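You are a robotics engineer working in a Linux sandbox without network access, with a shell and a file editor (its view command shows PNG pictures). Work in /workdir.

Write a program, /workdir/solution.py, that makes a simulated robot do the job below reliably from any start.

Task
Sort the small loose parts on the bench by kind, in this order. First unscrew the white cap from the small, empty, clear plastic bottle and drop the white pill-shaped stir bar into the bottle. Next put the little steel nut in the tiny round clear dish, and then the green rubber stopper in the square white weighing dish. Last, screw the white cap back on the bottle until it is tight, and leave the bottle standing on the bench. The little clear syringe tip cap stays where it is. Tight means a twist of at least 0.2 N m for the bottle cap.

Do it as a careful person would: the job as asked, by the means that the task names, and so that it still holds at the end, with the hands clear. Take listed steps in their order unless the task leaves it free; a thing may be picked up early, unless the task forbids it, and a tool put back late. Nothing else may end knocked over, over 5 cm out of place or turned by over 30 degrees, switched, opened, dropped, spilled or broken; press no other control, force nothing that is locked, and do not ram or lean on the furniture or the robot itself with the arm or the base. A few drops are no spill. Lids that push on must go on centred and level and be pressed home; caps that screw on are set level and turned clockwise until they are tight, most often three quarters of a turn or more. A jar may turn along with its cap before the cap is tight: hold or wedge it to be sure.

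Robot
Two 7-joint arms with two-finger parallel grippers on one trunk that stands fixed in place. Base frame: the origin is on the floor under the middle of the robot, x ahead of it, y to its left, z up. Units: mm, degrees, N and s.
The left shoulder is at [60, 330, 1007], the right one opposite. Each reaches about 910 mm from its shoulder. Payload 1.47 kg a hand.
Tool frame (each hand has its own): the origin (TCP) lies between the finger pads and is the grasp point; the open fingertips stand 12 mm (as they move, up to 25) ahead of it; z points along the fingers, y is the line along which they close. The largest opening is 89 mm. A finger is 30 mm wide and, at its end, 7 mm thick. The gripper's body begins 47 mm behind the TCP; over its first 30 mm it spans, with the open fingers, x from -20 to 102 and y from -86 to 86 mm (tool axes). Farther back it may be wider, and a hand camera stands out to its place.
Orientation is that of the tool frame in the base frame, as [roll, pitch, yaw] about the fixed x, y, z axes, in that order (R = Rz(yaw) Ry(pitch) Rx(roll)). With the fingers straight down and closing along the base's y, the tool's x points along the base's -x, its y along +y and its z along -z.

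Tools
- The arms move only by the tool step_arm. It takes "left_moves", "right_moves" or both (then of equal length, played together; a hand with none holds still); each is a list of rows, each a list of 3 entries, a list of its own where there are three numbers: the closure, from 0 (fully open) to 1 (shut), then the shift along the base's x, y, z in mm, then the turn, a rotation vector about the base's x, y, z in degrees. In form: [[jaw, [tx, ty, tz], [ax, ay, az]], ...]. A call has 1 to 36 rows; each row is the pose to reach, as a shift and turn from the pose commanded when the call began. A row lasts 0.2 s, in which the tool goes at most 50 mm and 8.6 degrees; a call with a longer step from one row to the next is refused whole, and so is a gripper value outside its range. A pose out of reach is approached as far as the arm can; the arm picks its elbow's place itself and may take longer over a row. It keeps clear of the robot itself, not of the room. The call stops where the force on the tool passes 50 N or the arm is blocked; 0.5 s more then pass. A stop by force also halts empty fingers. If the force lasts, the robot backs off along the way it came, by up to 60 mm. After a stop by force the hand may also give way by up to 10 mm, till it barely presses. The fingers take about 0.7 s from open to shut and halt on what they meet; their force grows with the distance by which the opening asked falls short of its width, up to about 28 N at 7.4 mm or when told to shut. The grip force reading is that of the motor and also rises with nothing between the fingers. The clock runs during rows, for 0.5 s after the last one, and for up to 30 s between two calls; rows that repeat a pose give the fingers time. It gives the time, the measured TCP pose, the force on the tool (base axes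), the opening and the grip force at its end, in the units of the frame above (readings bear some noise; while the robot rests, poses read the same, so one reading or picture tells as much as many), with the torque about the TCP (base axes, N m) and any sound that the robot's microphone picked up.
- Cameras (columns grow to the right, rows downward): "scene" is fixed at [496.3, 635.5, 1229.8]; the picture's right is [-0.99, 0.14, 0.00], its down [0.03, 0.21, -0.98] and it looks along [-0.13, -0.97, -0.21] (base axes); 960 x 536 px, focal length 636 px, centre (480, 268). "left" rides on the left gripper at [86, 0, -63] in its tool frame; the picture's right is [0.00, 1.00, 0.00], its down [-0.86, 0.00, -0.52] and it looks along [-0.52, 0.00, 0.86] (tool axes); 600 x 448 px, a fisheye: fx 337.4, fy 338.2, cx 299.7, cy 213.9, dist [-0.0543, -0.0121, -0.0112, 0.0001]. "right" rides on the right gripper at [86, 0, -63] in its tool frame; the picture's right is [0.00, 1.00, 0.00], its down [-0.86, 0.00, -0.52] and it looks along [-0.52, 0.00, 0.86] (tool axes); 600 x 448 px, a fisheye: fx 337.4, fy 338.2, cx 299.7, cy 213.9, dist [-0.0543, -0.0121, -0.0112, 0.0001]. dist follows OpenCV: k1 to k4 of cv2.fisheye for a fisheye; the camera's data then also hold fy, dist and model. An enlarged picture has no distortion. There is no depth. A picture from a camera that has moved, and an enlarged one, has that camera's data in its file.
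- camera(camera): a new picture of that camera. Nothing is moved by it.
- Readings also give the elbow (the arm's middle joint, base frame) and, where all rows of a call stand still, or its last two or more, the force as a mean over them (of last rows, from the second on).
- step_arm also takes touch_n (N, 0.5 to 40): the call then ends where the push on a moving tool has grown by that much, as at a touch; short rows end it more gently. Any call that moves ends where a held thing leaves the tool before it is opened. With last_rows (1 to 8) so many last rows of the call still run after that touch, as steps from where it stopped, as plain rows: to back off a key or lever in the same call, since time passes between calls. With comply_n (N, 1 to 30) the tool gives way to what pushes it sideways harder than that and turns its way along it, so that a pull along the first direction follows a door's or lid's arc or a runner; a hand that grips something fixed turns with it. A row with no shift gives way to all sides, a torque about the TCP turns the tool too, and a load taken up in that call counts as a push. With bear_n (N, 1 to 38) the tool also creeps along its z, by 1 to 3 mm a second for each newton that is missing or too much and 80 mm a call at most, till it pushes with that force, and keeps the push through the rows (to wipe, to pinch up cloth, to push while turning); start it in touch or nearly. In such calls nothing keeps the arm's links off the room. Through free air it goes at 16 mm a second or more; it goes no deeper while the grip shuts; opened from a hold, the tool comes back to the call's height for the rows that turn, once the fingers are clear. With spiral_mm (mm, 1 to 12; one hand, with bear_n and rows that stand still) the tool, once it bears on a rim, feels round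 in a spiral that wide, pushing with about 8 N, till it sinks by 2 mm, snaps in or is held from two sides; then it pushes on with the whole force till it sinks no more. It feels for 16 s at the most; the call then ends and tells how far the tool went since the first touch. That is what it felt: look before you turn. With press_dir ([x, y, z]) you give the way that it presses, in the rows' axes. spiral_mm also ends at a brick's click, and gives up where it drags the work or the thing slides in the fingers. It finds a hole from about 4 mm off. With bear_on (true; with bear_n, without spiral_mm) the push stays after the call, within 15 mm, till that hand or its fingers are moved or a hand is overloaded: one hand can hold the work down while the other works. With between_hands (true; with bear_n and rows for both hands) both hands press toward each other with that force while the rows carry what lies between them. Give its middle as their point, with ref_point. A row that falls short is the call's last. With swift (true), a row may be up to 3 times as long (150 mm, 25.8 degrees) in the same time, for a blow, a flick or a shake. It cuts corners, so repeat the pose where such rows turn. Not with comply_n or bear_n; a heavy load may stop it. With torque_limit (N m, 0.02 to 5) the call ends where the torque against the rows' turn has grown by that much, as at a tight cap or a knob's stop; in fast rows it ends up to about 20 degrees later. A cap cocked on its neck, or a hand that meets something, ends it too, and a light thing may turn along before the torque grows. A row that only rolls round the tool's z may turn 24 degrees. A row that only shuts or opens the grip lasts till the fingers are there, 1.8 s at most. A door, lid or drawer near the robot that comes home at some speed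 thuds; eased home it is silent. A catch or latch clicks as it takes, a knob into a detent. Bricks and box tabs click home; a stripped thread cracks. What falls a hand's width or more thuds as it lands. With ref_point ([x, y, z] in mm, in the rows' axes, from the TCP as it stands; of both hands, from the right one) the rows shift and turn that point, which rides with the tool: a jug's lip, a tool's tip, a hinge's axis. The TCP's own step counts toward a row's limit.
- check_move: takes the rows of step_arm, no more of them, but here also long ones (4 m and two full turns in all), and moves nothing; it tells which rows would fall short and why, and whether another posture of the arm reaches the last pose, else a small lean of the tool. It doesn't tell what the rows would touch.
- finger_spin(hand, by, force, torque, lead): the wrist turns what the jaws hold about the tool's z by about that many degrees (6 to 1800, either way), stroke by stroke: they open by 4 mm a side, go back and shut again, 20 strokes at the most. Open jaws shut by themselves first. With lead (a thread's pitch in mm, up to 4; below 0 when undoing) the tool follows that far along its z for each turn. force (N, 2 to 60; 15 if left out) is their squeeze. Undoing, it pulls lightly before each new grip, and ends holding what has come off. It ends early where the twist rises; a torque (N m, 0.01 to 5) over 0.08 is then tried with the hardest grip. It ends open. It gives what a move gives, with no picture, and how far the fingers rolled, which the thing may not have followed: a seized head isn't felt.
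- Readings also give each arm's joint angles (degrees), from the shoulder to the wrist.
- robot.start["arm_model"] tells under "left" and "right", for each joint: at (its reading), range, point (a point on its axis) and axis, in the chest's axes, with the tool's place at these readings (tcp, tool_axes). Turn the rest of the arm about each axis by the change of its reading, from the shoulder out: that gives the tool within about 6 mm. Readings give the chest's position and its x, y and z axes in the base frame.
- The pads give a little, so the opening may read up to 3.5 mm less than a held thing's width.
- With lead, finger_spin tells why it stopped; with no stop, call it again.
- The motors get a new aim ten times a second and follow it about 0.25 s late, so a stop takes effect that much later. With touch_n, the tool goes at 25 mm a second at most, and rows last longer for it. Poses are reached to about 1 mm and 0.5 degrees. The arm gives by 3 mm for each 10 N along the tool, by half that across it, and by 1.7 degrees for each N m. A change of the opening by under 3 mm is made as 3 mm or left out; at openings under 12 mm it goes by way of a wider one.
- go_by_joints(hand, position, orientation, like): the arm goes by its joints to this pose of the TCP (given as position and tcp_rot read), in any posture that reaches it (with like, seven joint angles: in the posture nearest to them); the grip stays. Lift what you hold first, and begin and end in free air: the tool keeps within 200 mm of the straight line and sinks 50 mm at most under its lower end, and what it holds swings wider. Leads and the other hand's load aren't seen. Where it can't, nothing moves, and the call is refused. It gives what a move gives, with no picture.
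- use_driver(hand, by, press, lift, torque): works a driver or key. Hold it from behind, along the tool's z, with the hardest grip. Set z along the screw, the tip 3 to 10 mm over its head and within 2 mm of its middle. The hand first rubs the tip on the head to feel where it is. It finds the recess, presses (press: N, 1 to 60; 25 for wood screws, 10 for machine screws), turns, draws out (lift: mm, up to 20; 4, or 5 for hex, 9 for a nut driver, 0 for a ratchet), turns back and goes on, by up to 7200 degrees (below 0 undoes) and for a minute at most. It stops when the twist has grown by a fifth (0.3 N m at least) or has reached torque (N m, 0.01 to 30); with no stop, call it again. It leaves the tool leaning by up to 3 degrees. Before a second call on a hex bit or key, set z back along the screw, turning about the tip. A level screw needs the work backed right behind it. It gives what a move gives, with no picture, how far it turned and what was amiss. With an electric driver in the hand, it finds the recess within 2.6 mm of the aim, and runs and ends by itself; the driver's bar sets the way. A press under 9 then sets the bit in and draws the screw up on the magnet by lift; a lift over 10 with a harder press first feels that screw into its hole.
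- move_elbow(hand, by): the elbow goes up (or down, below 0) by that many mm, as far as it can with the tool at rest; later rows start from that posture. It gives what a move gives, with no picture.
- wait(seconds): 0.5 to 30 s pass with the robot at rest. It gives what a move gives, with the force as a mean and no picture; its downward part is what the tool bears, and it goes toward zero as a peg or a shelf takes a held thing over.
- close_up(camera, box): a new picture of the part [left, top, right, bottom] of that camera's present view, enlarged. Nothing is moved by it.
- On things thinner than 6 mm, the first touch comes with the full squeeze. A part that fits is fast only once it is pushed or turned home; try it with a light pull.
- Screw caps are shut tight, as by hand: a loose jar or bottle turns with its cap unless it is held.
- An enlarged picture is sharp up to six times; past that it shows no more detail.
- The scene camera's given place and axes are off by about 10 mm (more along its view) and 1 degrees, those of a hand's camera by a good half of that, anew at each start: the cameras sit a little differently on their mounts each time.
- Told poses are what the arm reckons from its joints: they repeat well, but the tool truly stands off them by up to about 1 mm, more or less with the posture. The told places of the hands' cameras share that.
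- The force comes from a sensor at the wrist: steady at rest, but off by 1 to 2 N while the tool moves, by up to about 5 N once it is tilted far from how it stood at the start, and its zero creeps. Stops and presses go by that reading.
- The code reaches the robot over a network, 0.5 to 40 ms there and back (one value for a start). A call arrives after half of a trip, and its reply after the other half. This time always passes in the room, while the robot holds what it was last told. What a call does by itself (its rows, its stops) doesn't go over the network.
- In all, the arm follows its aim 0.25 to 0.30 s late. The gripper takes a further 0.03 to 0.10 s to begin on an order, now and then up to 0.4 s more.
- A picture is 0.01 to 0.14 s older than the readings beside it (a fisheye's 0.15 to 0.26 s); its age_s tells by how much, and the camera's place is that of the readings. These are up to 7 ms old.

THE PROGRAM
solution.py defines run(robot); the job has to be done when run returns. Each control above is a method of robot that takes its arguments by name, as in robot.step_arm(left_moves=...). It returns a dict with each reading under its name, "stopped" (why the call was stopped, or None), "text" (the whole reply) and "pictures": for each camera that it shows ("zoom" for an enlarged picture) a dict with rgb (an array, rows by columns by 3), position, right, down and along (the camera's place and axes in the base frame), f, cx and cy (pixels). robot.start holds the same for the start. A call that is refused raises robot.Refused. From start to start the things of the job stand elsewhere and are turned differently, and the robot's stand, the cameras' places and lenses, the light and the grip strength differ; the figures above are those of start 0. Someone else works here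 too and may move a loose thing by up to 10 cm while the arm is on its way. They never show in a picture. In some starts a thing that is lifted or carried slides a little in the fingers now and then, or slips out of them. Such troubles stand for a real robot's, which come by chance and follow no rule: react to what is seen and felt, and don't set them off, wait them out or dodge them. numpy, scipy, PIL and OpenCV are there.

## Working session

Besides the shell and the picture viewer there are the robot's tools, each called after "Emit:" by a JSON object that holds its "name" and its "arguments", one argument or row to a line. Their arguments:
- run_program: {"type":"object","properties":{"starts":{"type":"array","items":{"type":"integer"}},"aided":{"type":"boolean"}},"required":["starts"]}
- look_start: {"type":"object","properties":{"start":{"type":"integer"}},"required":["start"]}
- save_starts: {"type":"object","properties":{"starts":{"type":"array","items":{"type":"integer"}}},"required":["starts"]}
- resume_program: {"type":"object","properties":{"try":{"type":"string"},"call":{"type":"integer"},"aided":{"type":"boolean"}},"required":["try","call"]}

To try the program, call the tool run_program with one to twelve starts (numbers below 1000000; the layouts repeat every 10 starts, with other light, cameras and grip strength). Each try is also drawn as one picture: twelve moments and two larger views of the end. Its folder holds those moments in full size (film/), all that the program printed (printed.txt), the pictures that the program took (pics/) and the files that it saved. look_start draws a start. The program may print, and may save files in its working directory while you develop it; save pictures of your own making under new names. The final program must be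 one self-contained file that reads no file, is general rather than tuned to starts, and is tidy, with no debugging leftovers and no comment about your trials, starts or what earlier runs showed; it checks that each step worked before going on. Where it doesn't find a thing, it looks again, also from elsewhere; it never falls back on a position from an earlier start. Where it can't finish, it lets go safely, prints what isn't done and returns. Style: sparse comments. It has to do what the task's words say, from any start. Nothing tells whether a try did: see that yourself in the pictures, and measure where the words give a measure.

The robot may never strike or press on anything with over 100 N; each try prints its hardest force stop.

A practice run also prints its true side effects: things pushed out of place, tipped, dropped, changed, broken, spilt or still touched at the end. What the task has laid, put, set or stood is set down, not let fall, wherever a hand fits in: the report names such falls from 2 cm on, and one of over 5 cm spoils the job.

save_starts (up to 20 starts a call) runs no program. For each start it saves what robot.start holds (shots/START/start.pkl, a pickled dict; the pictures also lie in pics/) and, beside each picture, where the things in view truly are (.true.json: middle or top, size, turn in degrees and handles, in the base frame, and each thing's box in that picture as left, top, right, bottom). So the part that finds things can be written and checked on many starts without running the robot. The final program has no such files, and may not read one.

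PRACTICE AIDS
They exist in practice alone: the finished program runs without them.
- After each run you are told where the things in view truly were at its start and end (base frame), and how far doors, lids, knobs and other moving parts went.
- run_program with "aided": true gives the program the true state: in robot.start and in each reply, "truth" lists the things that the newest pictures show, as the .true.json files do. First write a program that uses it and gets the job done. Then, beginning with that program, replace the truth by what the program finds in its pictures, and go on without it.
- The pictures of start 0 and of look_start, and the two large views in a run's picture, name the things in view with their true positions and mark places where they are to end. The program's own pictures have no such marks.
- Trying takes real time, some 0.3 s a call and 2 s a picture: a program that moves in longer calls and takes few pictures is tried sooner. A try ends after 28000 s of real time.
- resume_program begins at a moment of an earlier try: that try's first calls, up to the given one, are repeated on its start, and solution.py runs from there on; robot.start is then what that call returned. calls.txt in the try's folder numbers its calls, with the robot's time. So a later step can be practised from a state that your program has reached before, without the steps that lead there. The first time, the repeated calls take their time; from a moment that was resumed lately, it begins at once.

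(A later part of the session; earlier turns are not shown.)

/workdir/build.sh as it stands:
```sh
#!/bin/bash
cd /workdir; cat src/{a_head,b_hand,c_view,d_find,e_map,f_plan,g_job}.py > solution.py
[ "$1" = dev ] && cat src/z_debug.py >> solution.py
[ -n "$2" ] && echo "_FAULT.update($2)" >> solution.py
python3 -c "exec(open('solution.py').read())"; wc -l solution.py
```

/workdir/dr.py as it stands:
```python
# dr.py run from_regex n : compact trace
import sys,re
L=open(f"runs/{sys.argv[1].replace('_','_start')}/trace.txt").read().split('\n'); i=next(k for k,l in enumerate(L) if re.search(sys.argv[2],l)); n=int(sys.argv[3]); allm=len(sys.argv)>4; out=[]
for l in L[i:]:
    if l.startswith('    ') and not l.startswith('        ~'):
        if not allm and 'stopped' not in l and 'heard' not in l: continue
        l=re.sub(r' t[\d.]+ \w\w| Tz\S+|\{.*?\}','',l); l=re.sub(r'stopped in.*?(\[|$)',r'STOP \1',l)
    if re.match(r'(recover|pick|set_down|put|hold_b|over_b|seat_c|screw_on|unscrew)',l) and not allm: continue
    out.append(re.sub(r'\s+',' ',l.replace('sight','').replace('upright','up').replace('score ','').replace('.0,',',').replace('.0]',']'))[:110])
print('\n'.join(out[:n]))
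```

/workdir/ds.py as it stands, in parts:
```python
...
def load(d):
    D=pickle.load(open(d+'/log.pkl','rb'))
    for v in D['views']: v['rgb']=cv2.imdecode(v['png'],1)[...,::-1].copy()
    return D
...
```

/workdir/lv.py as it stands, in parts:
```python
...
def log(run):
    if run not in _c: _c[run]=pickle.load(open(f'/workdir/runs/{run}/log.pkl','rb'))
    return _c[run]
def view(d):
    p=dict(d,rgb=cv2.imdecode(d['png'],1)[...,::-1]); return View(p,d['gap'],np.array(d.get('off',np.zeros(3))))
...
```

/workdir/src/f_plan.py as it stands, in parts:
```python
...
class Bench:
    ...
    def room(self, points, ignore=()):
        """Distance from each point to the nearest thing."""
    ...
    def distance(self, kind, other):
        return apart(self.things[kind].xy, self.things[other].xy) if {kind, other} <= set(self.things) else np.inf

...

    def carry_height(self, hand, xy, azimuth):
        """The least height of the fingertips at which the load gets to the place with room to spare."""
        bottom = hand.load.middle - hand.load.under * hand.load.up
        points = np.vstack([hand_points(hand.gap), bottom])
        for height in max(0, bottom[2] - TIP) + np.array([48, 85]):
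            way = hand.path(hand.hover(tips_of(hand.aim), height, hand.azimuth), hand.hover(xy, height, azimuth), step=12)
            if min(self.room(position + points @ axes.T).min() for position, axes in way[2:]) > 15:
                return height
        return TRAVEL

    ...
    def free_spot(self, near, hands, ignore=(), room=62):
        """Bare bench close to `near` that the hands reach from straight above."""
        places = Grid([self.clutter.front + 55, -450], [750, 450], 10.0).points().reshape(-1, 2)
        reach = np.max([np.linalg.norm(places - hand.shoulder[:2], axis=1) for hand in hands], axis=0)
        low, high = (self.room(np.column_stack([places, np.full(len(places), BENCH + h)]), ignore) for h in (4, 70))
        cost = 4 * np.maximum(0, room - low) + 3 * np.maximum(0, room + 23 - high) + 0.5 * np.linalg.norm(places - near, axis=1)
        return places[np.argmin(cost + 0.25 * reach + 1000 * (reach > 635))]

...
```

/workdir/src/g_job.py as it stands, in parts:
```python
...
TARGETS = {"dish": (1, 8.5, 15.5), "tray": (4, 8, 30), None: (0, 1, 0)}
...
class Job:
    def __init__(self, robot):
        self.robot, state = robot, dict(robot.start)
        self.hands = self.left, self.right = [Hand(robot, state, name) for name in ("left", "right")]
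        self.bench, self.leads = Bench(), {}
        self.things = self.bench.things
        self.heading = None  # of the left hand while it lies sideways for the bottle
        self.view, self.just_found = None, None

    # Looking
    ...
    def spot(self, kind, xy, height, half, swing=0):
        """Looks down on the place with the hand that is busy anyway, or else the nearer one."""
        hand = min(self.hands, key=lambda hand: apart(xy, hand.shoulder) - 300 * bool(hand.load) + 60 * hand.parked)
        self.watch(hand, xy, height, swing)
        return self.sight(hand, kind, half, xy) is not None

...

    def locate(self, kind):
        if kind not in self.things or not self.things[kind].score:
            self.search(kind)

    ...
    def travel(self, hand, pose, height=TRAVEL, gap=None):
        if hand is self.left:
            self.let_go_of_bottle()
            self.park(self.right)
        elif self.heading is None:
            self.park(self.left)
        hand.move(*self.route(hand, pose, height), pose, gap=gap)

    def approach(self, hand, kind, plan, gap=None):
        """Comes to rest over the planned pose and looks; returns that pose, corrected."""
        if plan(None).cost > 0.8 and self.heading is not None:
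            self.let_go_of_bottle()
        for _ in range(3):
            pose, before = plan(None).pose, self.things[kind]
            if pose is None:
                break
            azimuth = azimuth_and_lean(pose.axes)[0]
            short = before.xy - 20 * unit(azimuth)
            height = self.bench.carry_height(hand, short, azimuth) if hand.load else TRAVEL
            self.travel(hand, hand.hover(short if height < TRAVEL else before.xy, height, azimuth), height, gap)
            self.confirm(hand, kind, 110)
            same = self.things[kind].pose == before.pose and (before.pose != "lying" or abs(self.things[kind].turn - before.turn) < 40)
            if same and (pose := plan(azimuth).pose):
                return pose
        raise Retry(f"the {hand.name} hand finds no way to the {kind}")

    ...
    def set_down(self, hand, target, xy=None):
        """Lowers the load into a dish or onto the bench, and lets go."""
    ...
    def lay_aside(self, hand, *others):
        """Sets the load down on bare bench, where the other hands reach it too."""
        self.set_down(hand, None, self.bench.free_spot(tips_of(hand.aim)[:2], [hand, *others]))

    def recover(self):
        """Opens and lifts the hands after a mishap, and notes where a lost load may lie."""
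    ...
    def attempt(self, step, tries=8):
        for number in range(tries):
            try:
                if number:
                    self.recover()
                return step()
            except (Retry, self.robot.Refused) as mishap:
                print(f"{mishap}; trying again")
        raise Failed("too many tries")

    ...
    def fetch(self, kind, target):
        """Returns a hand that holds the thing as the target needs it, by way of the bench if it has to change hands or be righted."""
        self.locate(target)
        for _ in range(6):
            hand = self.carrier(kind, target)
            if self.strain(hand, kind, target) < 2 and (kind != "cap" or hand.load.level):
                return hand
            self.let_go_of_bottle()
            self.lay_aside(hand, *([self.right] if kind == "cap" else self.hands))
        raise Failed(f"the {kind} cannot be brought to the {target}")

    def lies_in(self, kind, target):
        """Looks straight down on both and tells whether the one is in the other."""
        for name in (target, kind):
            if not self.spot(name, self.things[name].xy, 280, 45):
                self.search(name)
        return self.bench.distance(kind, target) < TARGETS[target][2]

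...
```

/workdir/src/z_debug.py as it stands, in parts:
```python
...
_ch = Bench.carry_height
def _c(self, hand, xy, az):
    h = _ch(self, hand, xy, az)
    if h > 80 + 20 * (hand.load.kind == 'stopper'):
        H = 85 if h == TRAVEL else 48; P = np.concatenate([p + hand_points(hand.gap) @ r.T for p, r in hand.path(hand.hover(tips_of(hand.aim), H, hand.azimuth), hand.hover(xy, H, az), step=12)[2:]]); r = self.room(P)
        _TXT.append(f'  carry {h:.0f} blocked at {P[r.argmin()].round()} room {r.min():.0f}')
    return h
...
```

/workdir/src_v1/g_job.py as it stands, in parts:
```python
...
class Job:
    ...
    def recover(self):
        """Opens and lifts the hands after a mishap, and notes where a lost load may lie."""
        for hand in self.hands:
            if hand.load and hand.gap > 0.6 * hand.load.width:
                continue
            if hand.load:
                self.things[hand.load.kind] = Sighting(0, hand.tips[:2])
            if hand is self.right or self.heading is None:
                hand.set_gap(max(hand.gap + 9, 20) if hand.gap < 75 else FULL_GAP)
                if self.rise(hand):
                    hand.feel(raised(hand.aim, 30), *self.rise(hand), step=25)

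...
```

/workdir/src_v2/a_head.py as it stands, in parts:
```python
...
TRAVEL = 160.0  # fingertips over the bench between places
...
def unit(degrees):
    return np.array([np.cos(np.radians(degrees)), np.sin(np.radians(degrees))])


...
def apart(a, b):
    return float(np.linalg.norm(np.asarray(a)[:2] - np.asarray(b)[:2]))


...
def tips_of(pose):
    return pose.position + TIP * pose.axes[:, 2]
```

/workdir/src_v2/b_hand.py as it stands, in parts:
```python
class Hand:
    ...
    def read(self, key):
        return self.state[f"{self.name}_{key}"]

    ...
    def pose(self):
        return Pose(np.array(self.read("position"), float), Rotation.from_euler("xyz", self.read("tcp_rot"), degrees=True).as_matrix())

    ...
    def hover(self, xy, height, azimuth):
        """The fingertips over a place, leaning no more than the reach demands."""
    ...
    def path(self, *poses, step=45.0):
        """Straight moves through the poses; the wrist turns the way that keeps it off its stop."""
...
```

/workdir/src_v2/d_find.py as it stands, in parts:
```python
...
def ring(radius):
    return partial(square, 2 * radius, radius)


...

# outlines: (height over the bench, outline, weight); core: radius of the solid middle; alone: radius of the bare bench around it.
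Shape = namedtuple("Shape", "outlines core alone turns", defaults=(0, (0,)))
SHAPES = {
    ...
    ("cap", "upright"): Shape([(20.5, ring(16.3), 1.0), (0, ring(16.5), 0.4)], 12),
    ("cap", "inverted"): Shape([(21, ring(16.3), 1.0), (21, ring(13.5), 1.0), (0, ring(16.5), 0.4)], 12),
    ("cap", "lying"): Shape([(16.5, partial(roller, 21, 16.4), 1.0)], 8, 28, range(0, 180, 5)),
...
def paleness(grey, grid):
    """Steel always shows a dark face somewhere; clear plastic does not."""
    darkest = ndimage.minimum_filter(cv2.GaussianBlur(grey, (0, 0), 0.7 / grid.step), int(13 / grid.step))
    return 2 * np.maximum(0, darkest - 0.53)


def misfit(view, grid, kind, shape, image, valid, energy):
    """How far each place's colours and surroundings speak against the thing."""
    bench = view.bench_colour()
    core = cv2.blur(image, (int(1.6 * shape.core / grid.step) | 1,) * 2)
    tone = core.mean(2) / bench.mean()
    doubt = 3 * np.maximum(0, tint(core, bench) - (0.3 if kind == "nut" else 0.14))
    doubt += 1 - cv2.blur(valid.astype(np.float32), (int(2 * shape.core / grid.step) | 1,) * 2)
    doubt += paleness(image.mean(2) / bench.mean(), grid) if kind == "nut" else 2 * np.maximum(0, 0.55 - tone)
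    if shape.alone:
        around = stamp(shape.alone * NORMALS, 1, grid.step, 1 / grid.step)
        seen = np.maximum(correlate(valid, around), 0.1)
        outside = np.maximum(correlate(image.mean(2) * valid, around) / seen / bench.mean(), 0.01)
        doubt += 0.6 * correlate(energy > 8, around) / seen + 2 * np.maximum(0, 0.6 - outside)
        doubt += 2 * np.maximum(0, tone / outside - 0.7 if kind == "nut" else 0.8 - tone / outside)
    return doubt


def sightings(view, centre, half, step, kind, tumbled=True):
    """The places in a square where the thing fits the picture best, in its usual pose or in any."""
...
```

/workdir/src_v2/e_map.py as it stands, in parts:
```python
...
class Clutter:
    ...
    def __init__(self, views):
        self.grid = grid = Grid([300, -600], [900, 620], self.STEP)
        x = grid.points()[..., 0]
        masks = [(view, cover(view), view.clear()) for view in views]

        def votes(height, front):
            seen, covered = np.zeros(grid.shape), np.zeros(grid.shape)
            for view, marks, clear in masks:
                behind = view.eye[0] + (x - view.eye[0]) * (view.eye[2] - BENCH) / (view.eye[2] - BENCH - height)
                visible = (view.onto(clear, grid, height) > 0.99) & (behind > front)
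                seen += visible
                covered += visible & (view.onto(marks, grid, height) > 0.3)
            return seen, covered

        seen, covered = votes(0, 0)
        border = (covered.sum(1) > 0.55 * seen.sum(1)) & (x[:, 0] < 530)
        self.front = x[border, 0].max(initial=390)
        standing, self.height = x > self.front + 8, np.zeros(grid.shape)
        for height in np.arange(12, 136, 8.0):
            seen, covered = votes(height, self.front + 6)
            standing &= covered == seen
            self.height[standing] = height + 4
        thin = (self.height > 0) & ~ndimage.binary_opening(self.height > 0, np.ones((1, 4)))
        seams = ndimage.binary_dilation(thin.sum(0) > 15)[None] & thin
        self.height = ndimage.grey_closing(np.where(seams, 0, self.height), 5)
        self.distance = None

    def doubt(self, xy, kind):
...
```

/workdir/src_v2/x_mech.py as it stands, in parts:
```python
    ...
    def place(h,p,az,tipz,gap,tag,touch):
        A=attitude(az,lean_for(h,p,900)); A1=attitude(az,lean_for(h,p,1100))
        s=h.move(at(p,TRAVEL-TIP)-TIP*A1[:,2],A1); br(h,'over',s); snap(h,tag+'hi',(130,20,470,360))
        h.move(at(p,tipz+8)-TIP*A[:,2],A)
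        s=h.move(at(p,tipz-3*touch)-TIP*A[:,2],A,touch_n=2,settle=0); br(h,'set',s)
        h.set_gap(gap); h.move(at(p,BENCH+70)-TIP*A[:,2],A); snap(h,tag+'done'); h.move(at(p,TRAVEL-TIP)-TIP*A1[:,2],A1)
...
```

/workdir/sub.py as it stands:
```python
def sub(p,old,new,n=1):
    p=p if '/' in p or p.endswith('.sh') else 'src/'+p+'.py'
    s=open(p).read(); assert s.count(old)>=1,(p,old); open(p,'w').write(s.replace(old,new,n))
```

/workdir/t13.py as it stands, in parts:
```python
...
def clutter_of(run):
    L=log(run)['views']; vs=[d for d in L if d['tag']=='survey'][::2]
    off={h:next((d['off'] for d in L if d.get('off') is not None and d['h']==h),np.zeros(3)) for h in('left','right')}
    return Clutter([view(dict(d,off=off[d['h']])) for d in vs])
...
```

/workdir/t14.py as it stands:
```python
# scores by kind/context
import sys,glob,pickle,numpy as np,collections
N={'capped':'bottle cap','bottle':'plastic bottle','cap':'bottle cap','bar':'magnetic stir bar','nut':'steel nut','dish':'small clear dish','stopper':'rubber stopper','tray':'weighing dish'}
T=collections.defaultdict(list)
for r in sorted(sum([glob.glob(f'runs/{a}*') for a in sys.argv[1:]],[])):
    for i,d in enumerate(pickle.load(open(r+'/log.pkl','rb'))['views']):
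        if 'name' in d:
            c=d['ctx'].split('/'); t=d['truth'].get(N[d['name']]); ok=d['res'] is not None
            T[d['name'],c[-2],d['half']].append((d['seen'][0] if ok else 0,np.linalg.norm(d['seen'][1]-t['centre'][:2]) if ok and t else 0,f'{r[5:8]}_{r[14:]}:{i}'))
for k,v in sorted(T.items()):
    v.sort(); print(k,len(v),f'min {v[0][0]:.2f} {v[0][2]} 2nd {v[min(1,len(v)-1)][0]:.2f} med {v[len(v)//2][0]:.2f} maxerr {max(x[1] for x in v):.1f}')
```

```bash
cd /workdir && python3 dr.py 021_131 "TEST drop cap" 60 | grep -v stir | sed -n '5,42p'; echo; python3 dr.py 021_132 "TEST drop cap" 14 | grep '#'; python3 dr.py 021_132 "TEST drop nut" 40 | grep -v '!!!' | sed -n '5,26p'
```

```text
 ~ bottle cap [576, -288, 917] yaw 78.0 tilt 90
!!! the cap slipped out
search(cap)
 #49 (r,cap) half 60 -> moved 69.5 0.45 [ 572.8 -289.1] lying turn -10 err [-3.2 -1.1]
 #50 (r,cap) half 110 -> moved 2.7 0.58 [ 571.8 -286.6] lying turn -10 err [-4.2 1.4]
 ~ bottle cap [626, -335, 987] yaw 164.0 tilt 90
 ~ bottle cap [627, -336, 935] yaw 160.0 tilt 90
 ~ bottle cap [626, -336, 917] yaw 159.0 tilt 90
 ~ bottle cap [630, -337, 916] yaw -22.0 tilt 90
 #51 (r,cap) half 110 -> moved 2.5 0.44 [ 627.5 -339.8] lying turn 70 err [-2.5 -2.8]
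 #52 (r,cap) half 110 -> moved 0.4 0.46 [ 627.1 -339.6] lying turn 70 err [-2.9 -2.6]
 ~ bottle cap [628, -337, 917] yaw -19.0 tilt 90
 ~ bottle cap [625, -338, 987] yaw -20.0 tilt 90
 ~ bottle cap [625, -337, 936] yaw -20.0 tilt 90
 262 r [627.3, -334.3, 926.2] az69 ln0 g32.8 F[0.9, 0.5, -0.1] STOP 
 ~ bottle cap [626, -337, 916] yaw -20.0 tilt 90
 ~ bottle cap [624, -337, 917] yaw -20.0 tilt 90
 #53 (r,cap) half 110 -> moved 2.7 0.46 [ 622.4 -340.3] lying turn 70 err [-1.6 -3.3]
 #54 (r,cap) half 110 -> moved 0.4 0.50 [ 622.1 -340.1] lying turn 70 err [-1.9 -3.1]
 ~ bottle cap [626, -337, 987] yaw -19.0 tilt 90
 ~ bottle cap [626, -337, 935] yaw -19.0 tilt 90
 ~ bottle cap [626, -337, 916] yaw -19.0 tilt 90
 ~ bottle cap [624, -337, 917] yaw -21.0 tilt 90
 #55 (r,cap) half 110 -> moved 2.7 0.44 [ 622.3 -339.8] lying turn 70 err [-1.7 -2.8]
 #56 (r,cap) half 110 -> moved 0.4 0.50 [ 621.9 -339.6] lying turn 70 err [-2.1 -2.6]
 ~ bottle cap [625, -337, 988] yaw -19.0 tilt 90
 ~ bottle cap [626, -336, 937] yaw -19.0 tilt 90
 ~ bottle cap [626, -337, 917] yaw -19.0 tilt 90
 ~ bottle cap [630, -339, 916] yaw -21.0 tilt 90
 ~ bottle cap [633, -340, 917] yaw -21.0 tilt 90
 #57 (r,cap) half 110 -> moved 6.6 0.46 [ 631. -342.7] lying turn 70 err [-2. -2.7]
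 #58 (r,cap) half 110 -> moved 1.0 0.43 [ 630. -343.1] lying turn 70 err [-3. -3.1]
 ~ bottle cap [631, -340, 917] yaw -18.0 tilt 89
 ~ bottle cap [626, -337, 986] yaw -19.0 tilt 89
 ~ bottle cap [626, -338, 935] yaw -20.0 tilt 89
 304 r [626.8, -334.8, 926.7] az69 ln0 g32.5 F[0.5, -0.2, -0.5] STOP 
 ~ bottle cap [626, -337, 917] yaw -20.0 tilt 89
 ~ bottle cap [623, -336, 917] yaw -20.0 tilt 90

 #55 (r,cap) half 60 -> NONE
 #56 (r,cap) half 190 -> NONE
 #57 (r,cap) half 150 -> moved 99.7 0.42 [ 492.3 -250.5] up turn 0 err [1.3 0.5]
 #58 (r,cap) half 110 -> moved 6.0 0.35 [ 497.7 -247.9] up turn 0 err [6.7 3.1]
 #59 (r,cap) half 30 -> NONE
 #60 (l,bottle) half 40 -> moved 0.6 0.47 [ 605.5 -112. ] up turn 0 err [1.5 0. ]
 #26 (l,nut) half 30 -> moved 2.3 0.47 [548. 53.6] up turn 0 err [ 5. -3.4]
 126 l [548.6, 53.4, 931.6] az-30 ln0 g26.9 F[0.4, 0.3, 0.6] STOP 
 ~ small clear dish [576, 42, 905] yaw 86.0 tilt 3
 ~ small clear dish [575, 42, 903] yaw 86.0 tilt 0
 #27 (l,nut) half 110 -> moved 2.2 0.49 [547.5 55.7] up turn 0 err [ 4.5 -1.3]
 #28 (l,nut) half 30 -> moved 0.9 0.48 [548.3 55.3] up turn 0 err [ 5.3 -1.7]
 135 l [548.1, 55.3, 931.6] az-0 ln0 g26.9 F[-0.1, 0, 0.9] STOP 
 #29 (l,nut) half 110 -> moved 3.5 0.49 [545.2 53.8] up turn 0 err [ 2.2 -3.2]
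 #30 (l,nut) half 30 -> moved 1.1 0.51 [544.4 53. ] up turn 0 err [ 1.4 -4. ]
 144 l [544.9, 53.6, 931.7] az-60 ln0 g26.9 F[0, -0.1, 0.7] STOP 
 #31 (l,nut) half 110 -> moved 1.2 0.51 [543.4 53.6] up turn 0 err [ 0.4 -3.4]
 #32 (l,nut) half 30 -> moved 1.3 0.52 [543. 52.4] up turn 0 err [-0. -4.6]
 153 l [542.3, 51.7, 931.8] az-90 ln0 g26.9 F[-0.2, -0.1, 0.5] STOP 
 #33 (l,nut) half 110 -> moved 1.2 0.51 [543.5 53.5] up turn 0 err [ 0.5 -3.5]
 #34 (l,nut) half 30 -> moved 1.2 0.52 [542.3 53.5] up turn 0 err [-0.7 -3.5]
 162 l [542.9, 54.1, 931.8] az-120 ln0 g26.9 F[0, -0.1, 0.7] STOP 
 #35 (l,nut) half 110 -> moved 1.2 0.49 [543.4 54. ] up turn 0 err [ 0.4 -3. ]
 #36 (l,nut) half 30 -> moved 1.1 0.47 [542.6 53.2] up turn 0 err [-0.4 -3.8]
 171 l [542.2, 53.3, 931.8] az-150 ln0 g26.9 F[0, -0.2, 0.8] STOP 
let_go_safely()
 #37 (r,stopper) half 110 -> moved 54.0 0.68 [575.3 -20.3] up turn 0 err [1.3 0.7]
 #38 (r,stopper) half 110 -> moved 0.3 0.68 [575.4 -20.6] up turn 0 err [1.4 0.4]
```

```bash
cd /workdir && python3 lv.py araw 3 420 021_132:55,57,58,59 021_138:51,53
```

```text
(no output)
```

View /workdir/v/araw.png

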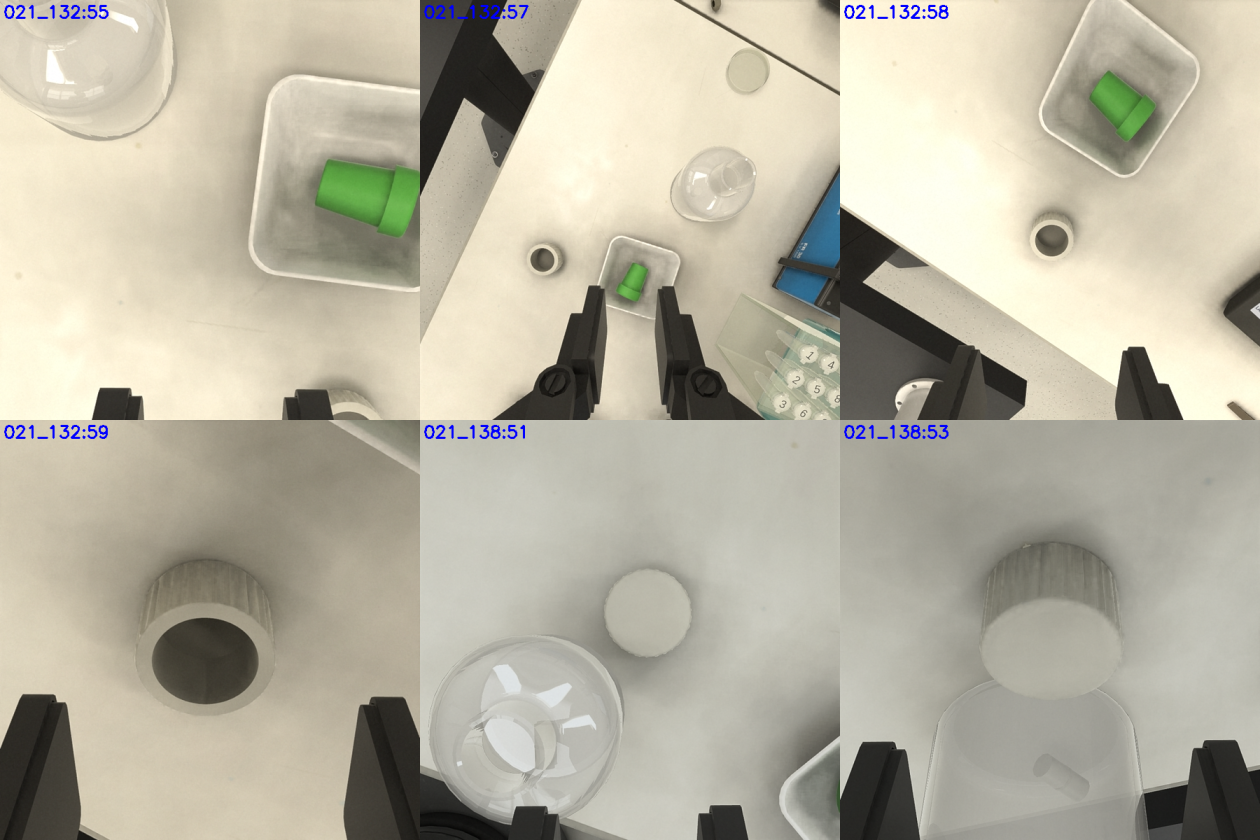

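```bash
cd /workdir && python3 - <<'E'
from sub import sub
sub('d_find','''Shape([(21, ring(16.3), 1.0), (21, ring(13.5), 1.0), (0, ring(16.5), 0.4)], 12),''','''Shape([(21, ring(16.3), 0.6), (21, ring(12.4), 1.0), (0, ring(16.5), 0.3)], 10, hollow=True),''')
sub('d_find','''# outlines: (height over the bench, outline, weight); core: radius of the solid middle; alone: radius of the bare bench around it.
Shape = namedtuple("Shape", "outlines core alone turns", defaults=(0, (0,)))''','''# outlines: (height over the bench, outline, weight); core: radius of the plain middle, dark if hollow;
# alone: radius of the bare bench around it.
Shape = namedtuple("Shape", "outlines core alone turns hollow", defaults=(0, (0,), False))''')
sub('d_find','''    doubt += paleness(image.mean(2) / bench.mean(), grid) if kind == "nut" else 2 * np.maximum(0, 0.55 - tone)
''','''    if kind == "nut":
        doubt += paleness(image.mean(2) / bench.mean(), grid)
    else:
        doubt += 2 * np.maximum(0, tone - 0.6 if shape.hollow else 0.55 - tone)
''')
sub('d_find','(0.3 if kind == "nut" else 0.14)','(0.3 if kind == "nut" or shape.hollow else 0.14)')
sub('e_map','''        self.height = ndimage.grey_closing(np.where(seams, 0, self.height), 5)
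''','''        self.height = ndimage.grey_closing(np.where(seams, 0, self.height), 5)
        self.height = np.minimum(self.height, np.maximum(ndimage.grey_opening(self.height, 4), 28))  # what is narrow is not tall
''')
sub('f_plan','''    def carry_height(self, hand, xy, azimuth):
        """The least height of the fingertips at which the load gets to the place with room to spare."""
''','''    def carry_height(self, hand, *stations):
        """The least height of the fingertips at which the load passes these (place, azimuth) with room to spare."""
''')
sub('f_plan','''            way = hand.path(hand.hover(tips_of(hand.aim), height, hand.azimuth), hand.hover(xy, height, azimuth), step=12)
            if min(self.room(position + points @ axes.T).min() for position, axes in way[2:]) > 15:
''','''            poses = [hand.hover(xy, height, azimuth) for xy, azimuth in stations]
            way = hand.path(*poses, step=12)[len(hand.path(poses[0], step=12)) - 1:]
            if min(self.room(position + points @ axes.T).min() for position, axes in way) > 14:
''')
sub('g_job','''            short = before.xy - 20 * unit(azimuth)
            height = self.bench.carry_height(hand, short, azimuth) if hand.load else TRAVEL
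            self.travel(hand, hand.hover(short if height < TRAVEL else before.xy, height, azimuth), height, gap)
''','''            if hand.load:
                self.bring(hand, before.xy, azimuth)
            else:
                self.travel(hand, hand.hover(before.xy, TRAVEL, azimuth), gap=gap)
''')
sub('g_job','''    def approach(self,''','''    def bring(self, hand, xy, azimuth):
        """Carries the load low, and stops a little short so that the camera sees the place."""
        here, there = (tips_of(hand.aim), hand.azimuth), (xy - 20 * unit(azimuth), azimuth)
        height = self.bench.carry_height(hand, there)
        self.travel(hand, hand.hover(there[0] if height < TRAVEL else xy, height, azimuth), self.bench.carry_height(hand, here, there))

    def approach(self,''')
sub('g_job','''        self.set_down(hand, None, self.bench.free_spot(tips_of(hand.aim)[:2], [hand, *others]))''',
'''        room = 120 if hand.load.kind == "cap" and not hand.load.level else 62
        self.set_down(hand, None, self.bench.free_spot(tips_of(hand.aim)[:2], [hand, *others], room=room))''')
sub('g_job','''        self.locate(target)
        if not any(hand.load for hand in self.hands):
            self.locate(kind)
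        if self.bench.distance(kind, target) < TARGETS[target][2] + 10 and self.lies_in(kind, target):
            return
''','''        if self.retrying and not any(hand.load for hand in self.hands) and self.lies_in(kind, target):
            return
''')
sub('g_job','''        for name in (target, kind):
            if not self.spot(name, self.things[name].xy, 280, 45):
''','''        for name in (kind, target):
            if not (self.known(name) and self.spot(name, self.things[name].xy, 280, 45)):
''')
sub('g_job','''    def locate(self, kind):
        if kind not in self.things or not self.things[kind].score:
''','''    def known(self, kind):
        return kind in self.things and self.things[kind].score > 0

    def locate(self, kind):
        if not self.known(kind):
''')
sub('g_job','''                if number:
                    self.recover()
''','''                self.retrying = number > 0
                if self.retrying:
                    self.recover()
''')
sub('g_job','''        self.view, self.just_found = None, None
''','''        self.view, self.just_found, self.retrying = None, None, False
''')
s=open('src/z_debug.py').read()
s=s.replace("""def _c(self, hand, xy, az):
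    h = _ch(self, hand, xy, az)
""","""def _c(self, hand, *st):
    h = _ch(self, hand, *st); xy, az = st[-1]
""").replace("hand.path(hand.hover(tips_of(hand.aim), H, hand.azimuth), hand.hover(xy, H, az), step=12)[2:]]","hand.path(hand.hover(st[0][0], H, st[0][1]), hand.hover(xy, H, az), step=12)[len(hand.path(hand.hover(st[0][0], H, st[0][1]), step=12)) - 1:]]").replace("f'  carry {h:.0f}","f'  carry{len(st)} {h:.0f}")
open('src/z_debug.py','w').write(s)
E
cat > t16.py <<'E'
from t13 import *
import glob
# re-run cap sightings on logged views
for r in sorted(sum([glob.glob(f'runs/{a}*') for a in sys.argv[1:]],[])):
    r=r[5:]; out=[]
    for i,d in enumerate(log(r)['views']):
        if d.get('name')=='cap':
            h=d['half']+17; S=sightings(view(d),d['exp'],h+20,np.clip(h/220,.4,.6),'cap'); t=d['truth'].get('bottle cap')
            g=[s for s in S if apart(s.xy,t['centre'])<10]; b=[s for s in S if apart(s.xy,t['centre'])>=10]
            out.append(f"{i}:t{t['tilt']} "+(f"{g[0].pose[:2]}{g[0].score:.2f}" if g else '--')+(f" [{b[0].pose[:2]}{b[0].score:.2f}]" if b and b[0].score>.3 else ''))
    print(r,' | '.join(out[:9]))
E
python3 t16.py 021; python3 - <<'E'
from t13 import *
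ims=[]
for r in ('021_start131','021_start135','021_start132','021_start138'):
    c=clutter_of(r); im=np.clip(c.height*1.9,0,255).astype(np.uint8)[20:-25][::-1,::-1]; ims.append(cv2.resize(cv2.applyColorMap(im,cv2.COLORMAP_TURBO),None,fx=2,fy=2,interpolation=0))
cv2.imwrite('v/a.png',np.vstack([np.hstack(ims[:2]),np.hstack(ims[2:])]))
E
```

```text
021_start131 46:t0 up0.66 [ly0.33] | 47:t0 up0.66 [ly0.32] | 48:t0 up0.50 | 49:t90 ly0.45 [ly0.39] | 50:t90 ly0.58 [ly0.34] | 51:t90 ly0.44 [up0.31] | 52:t90 ly0.46 [ly0.33] | 53:t90 ly0.46 [up0.33] | 54:t90 ly0.50 [ly0.31]
021_start132 52:t0 up0.79 [ly0.34] | 53:t0 up0.64 [up0.31] | 54:t0 up0.54 | 55:t180 -- [ly0.36] | 56:t180 -- [ly0.36] | 57:t180 in0.87 [up0.40] | 58:t180 in0.82 [ly0.34] | 59:t180 in0.72
021_start133 75:t0 up0.73 [ly0.47] | 76:t0 up0.74 [ly0.34] | 77:t0 up0.53 | 78:t0 up0.57 [ly0.33] | 79:t0 up0.69 [up0.52] | 80:t0 up0.55
021_start135 65:t0 up0.80 | 66:t0 up0.62 [ly0.35] | 67:t0 up0.52 | 68:t0 up0.29 [ly0.34] | 69:t0 up0.76 [up0.38] | 70:t0 up0.67 | 71:t0 up0.58
021_start137 45:t0 up0.65 [ly0.35] | 46:t0 up0.65 | 47:t0 up0.53 | 48:t0 up0.67 [up0.35] | 49:t0 up0.57 [ly0.31] | 50:t0 up0.54
021_start138 47:t0 up0.69 [up0.31] | 49:t0 up0.73 | 50:t0 up0.56 | 51:t0 up0.76 [up0.42] | 52:t0 up0.71 [up0.33] | 53:t0 up0.51 [ly0.33] | 54:t0 up0.69 | 55:t0 up0.52
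```

View /workdir/v/a.png

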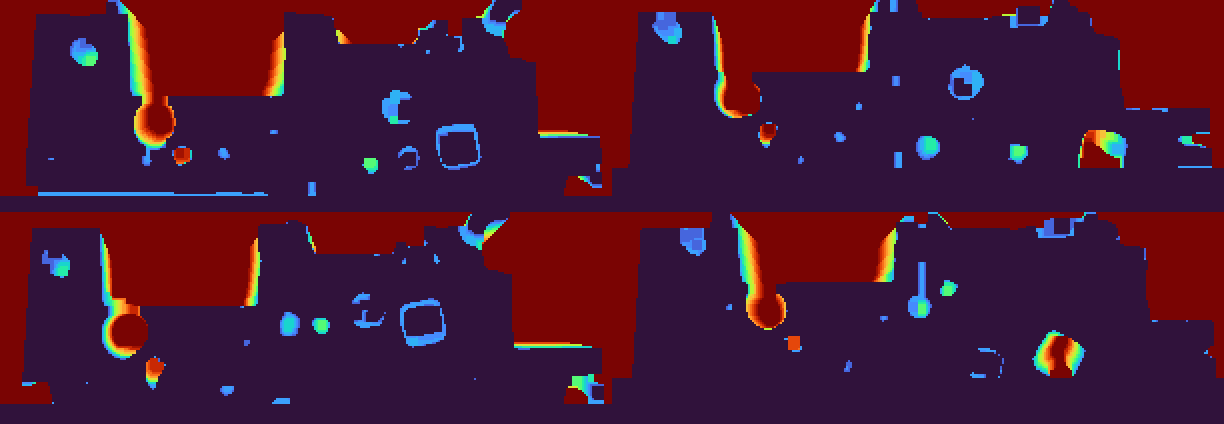

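```bash
cd /workdir && ./build.sh dev
```

```text
1359 solution.py
```

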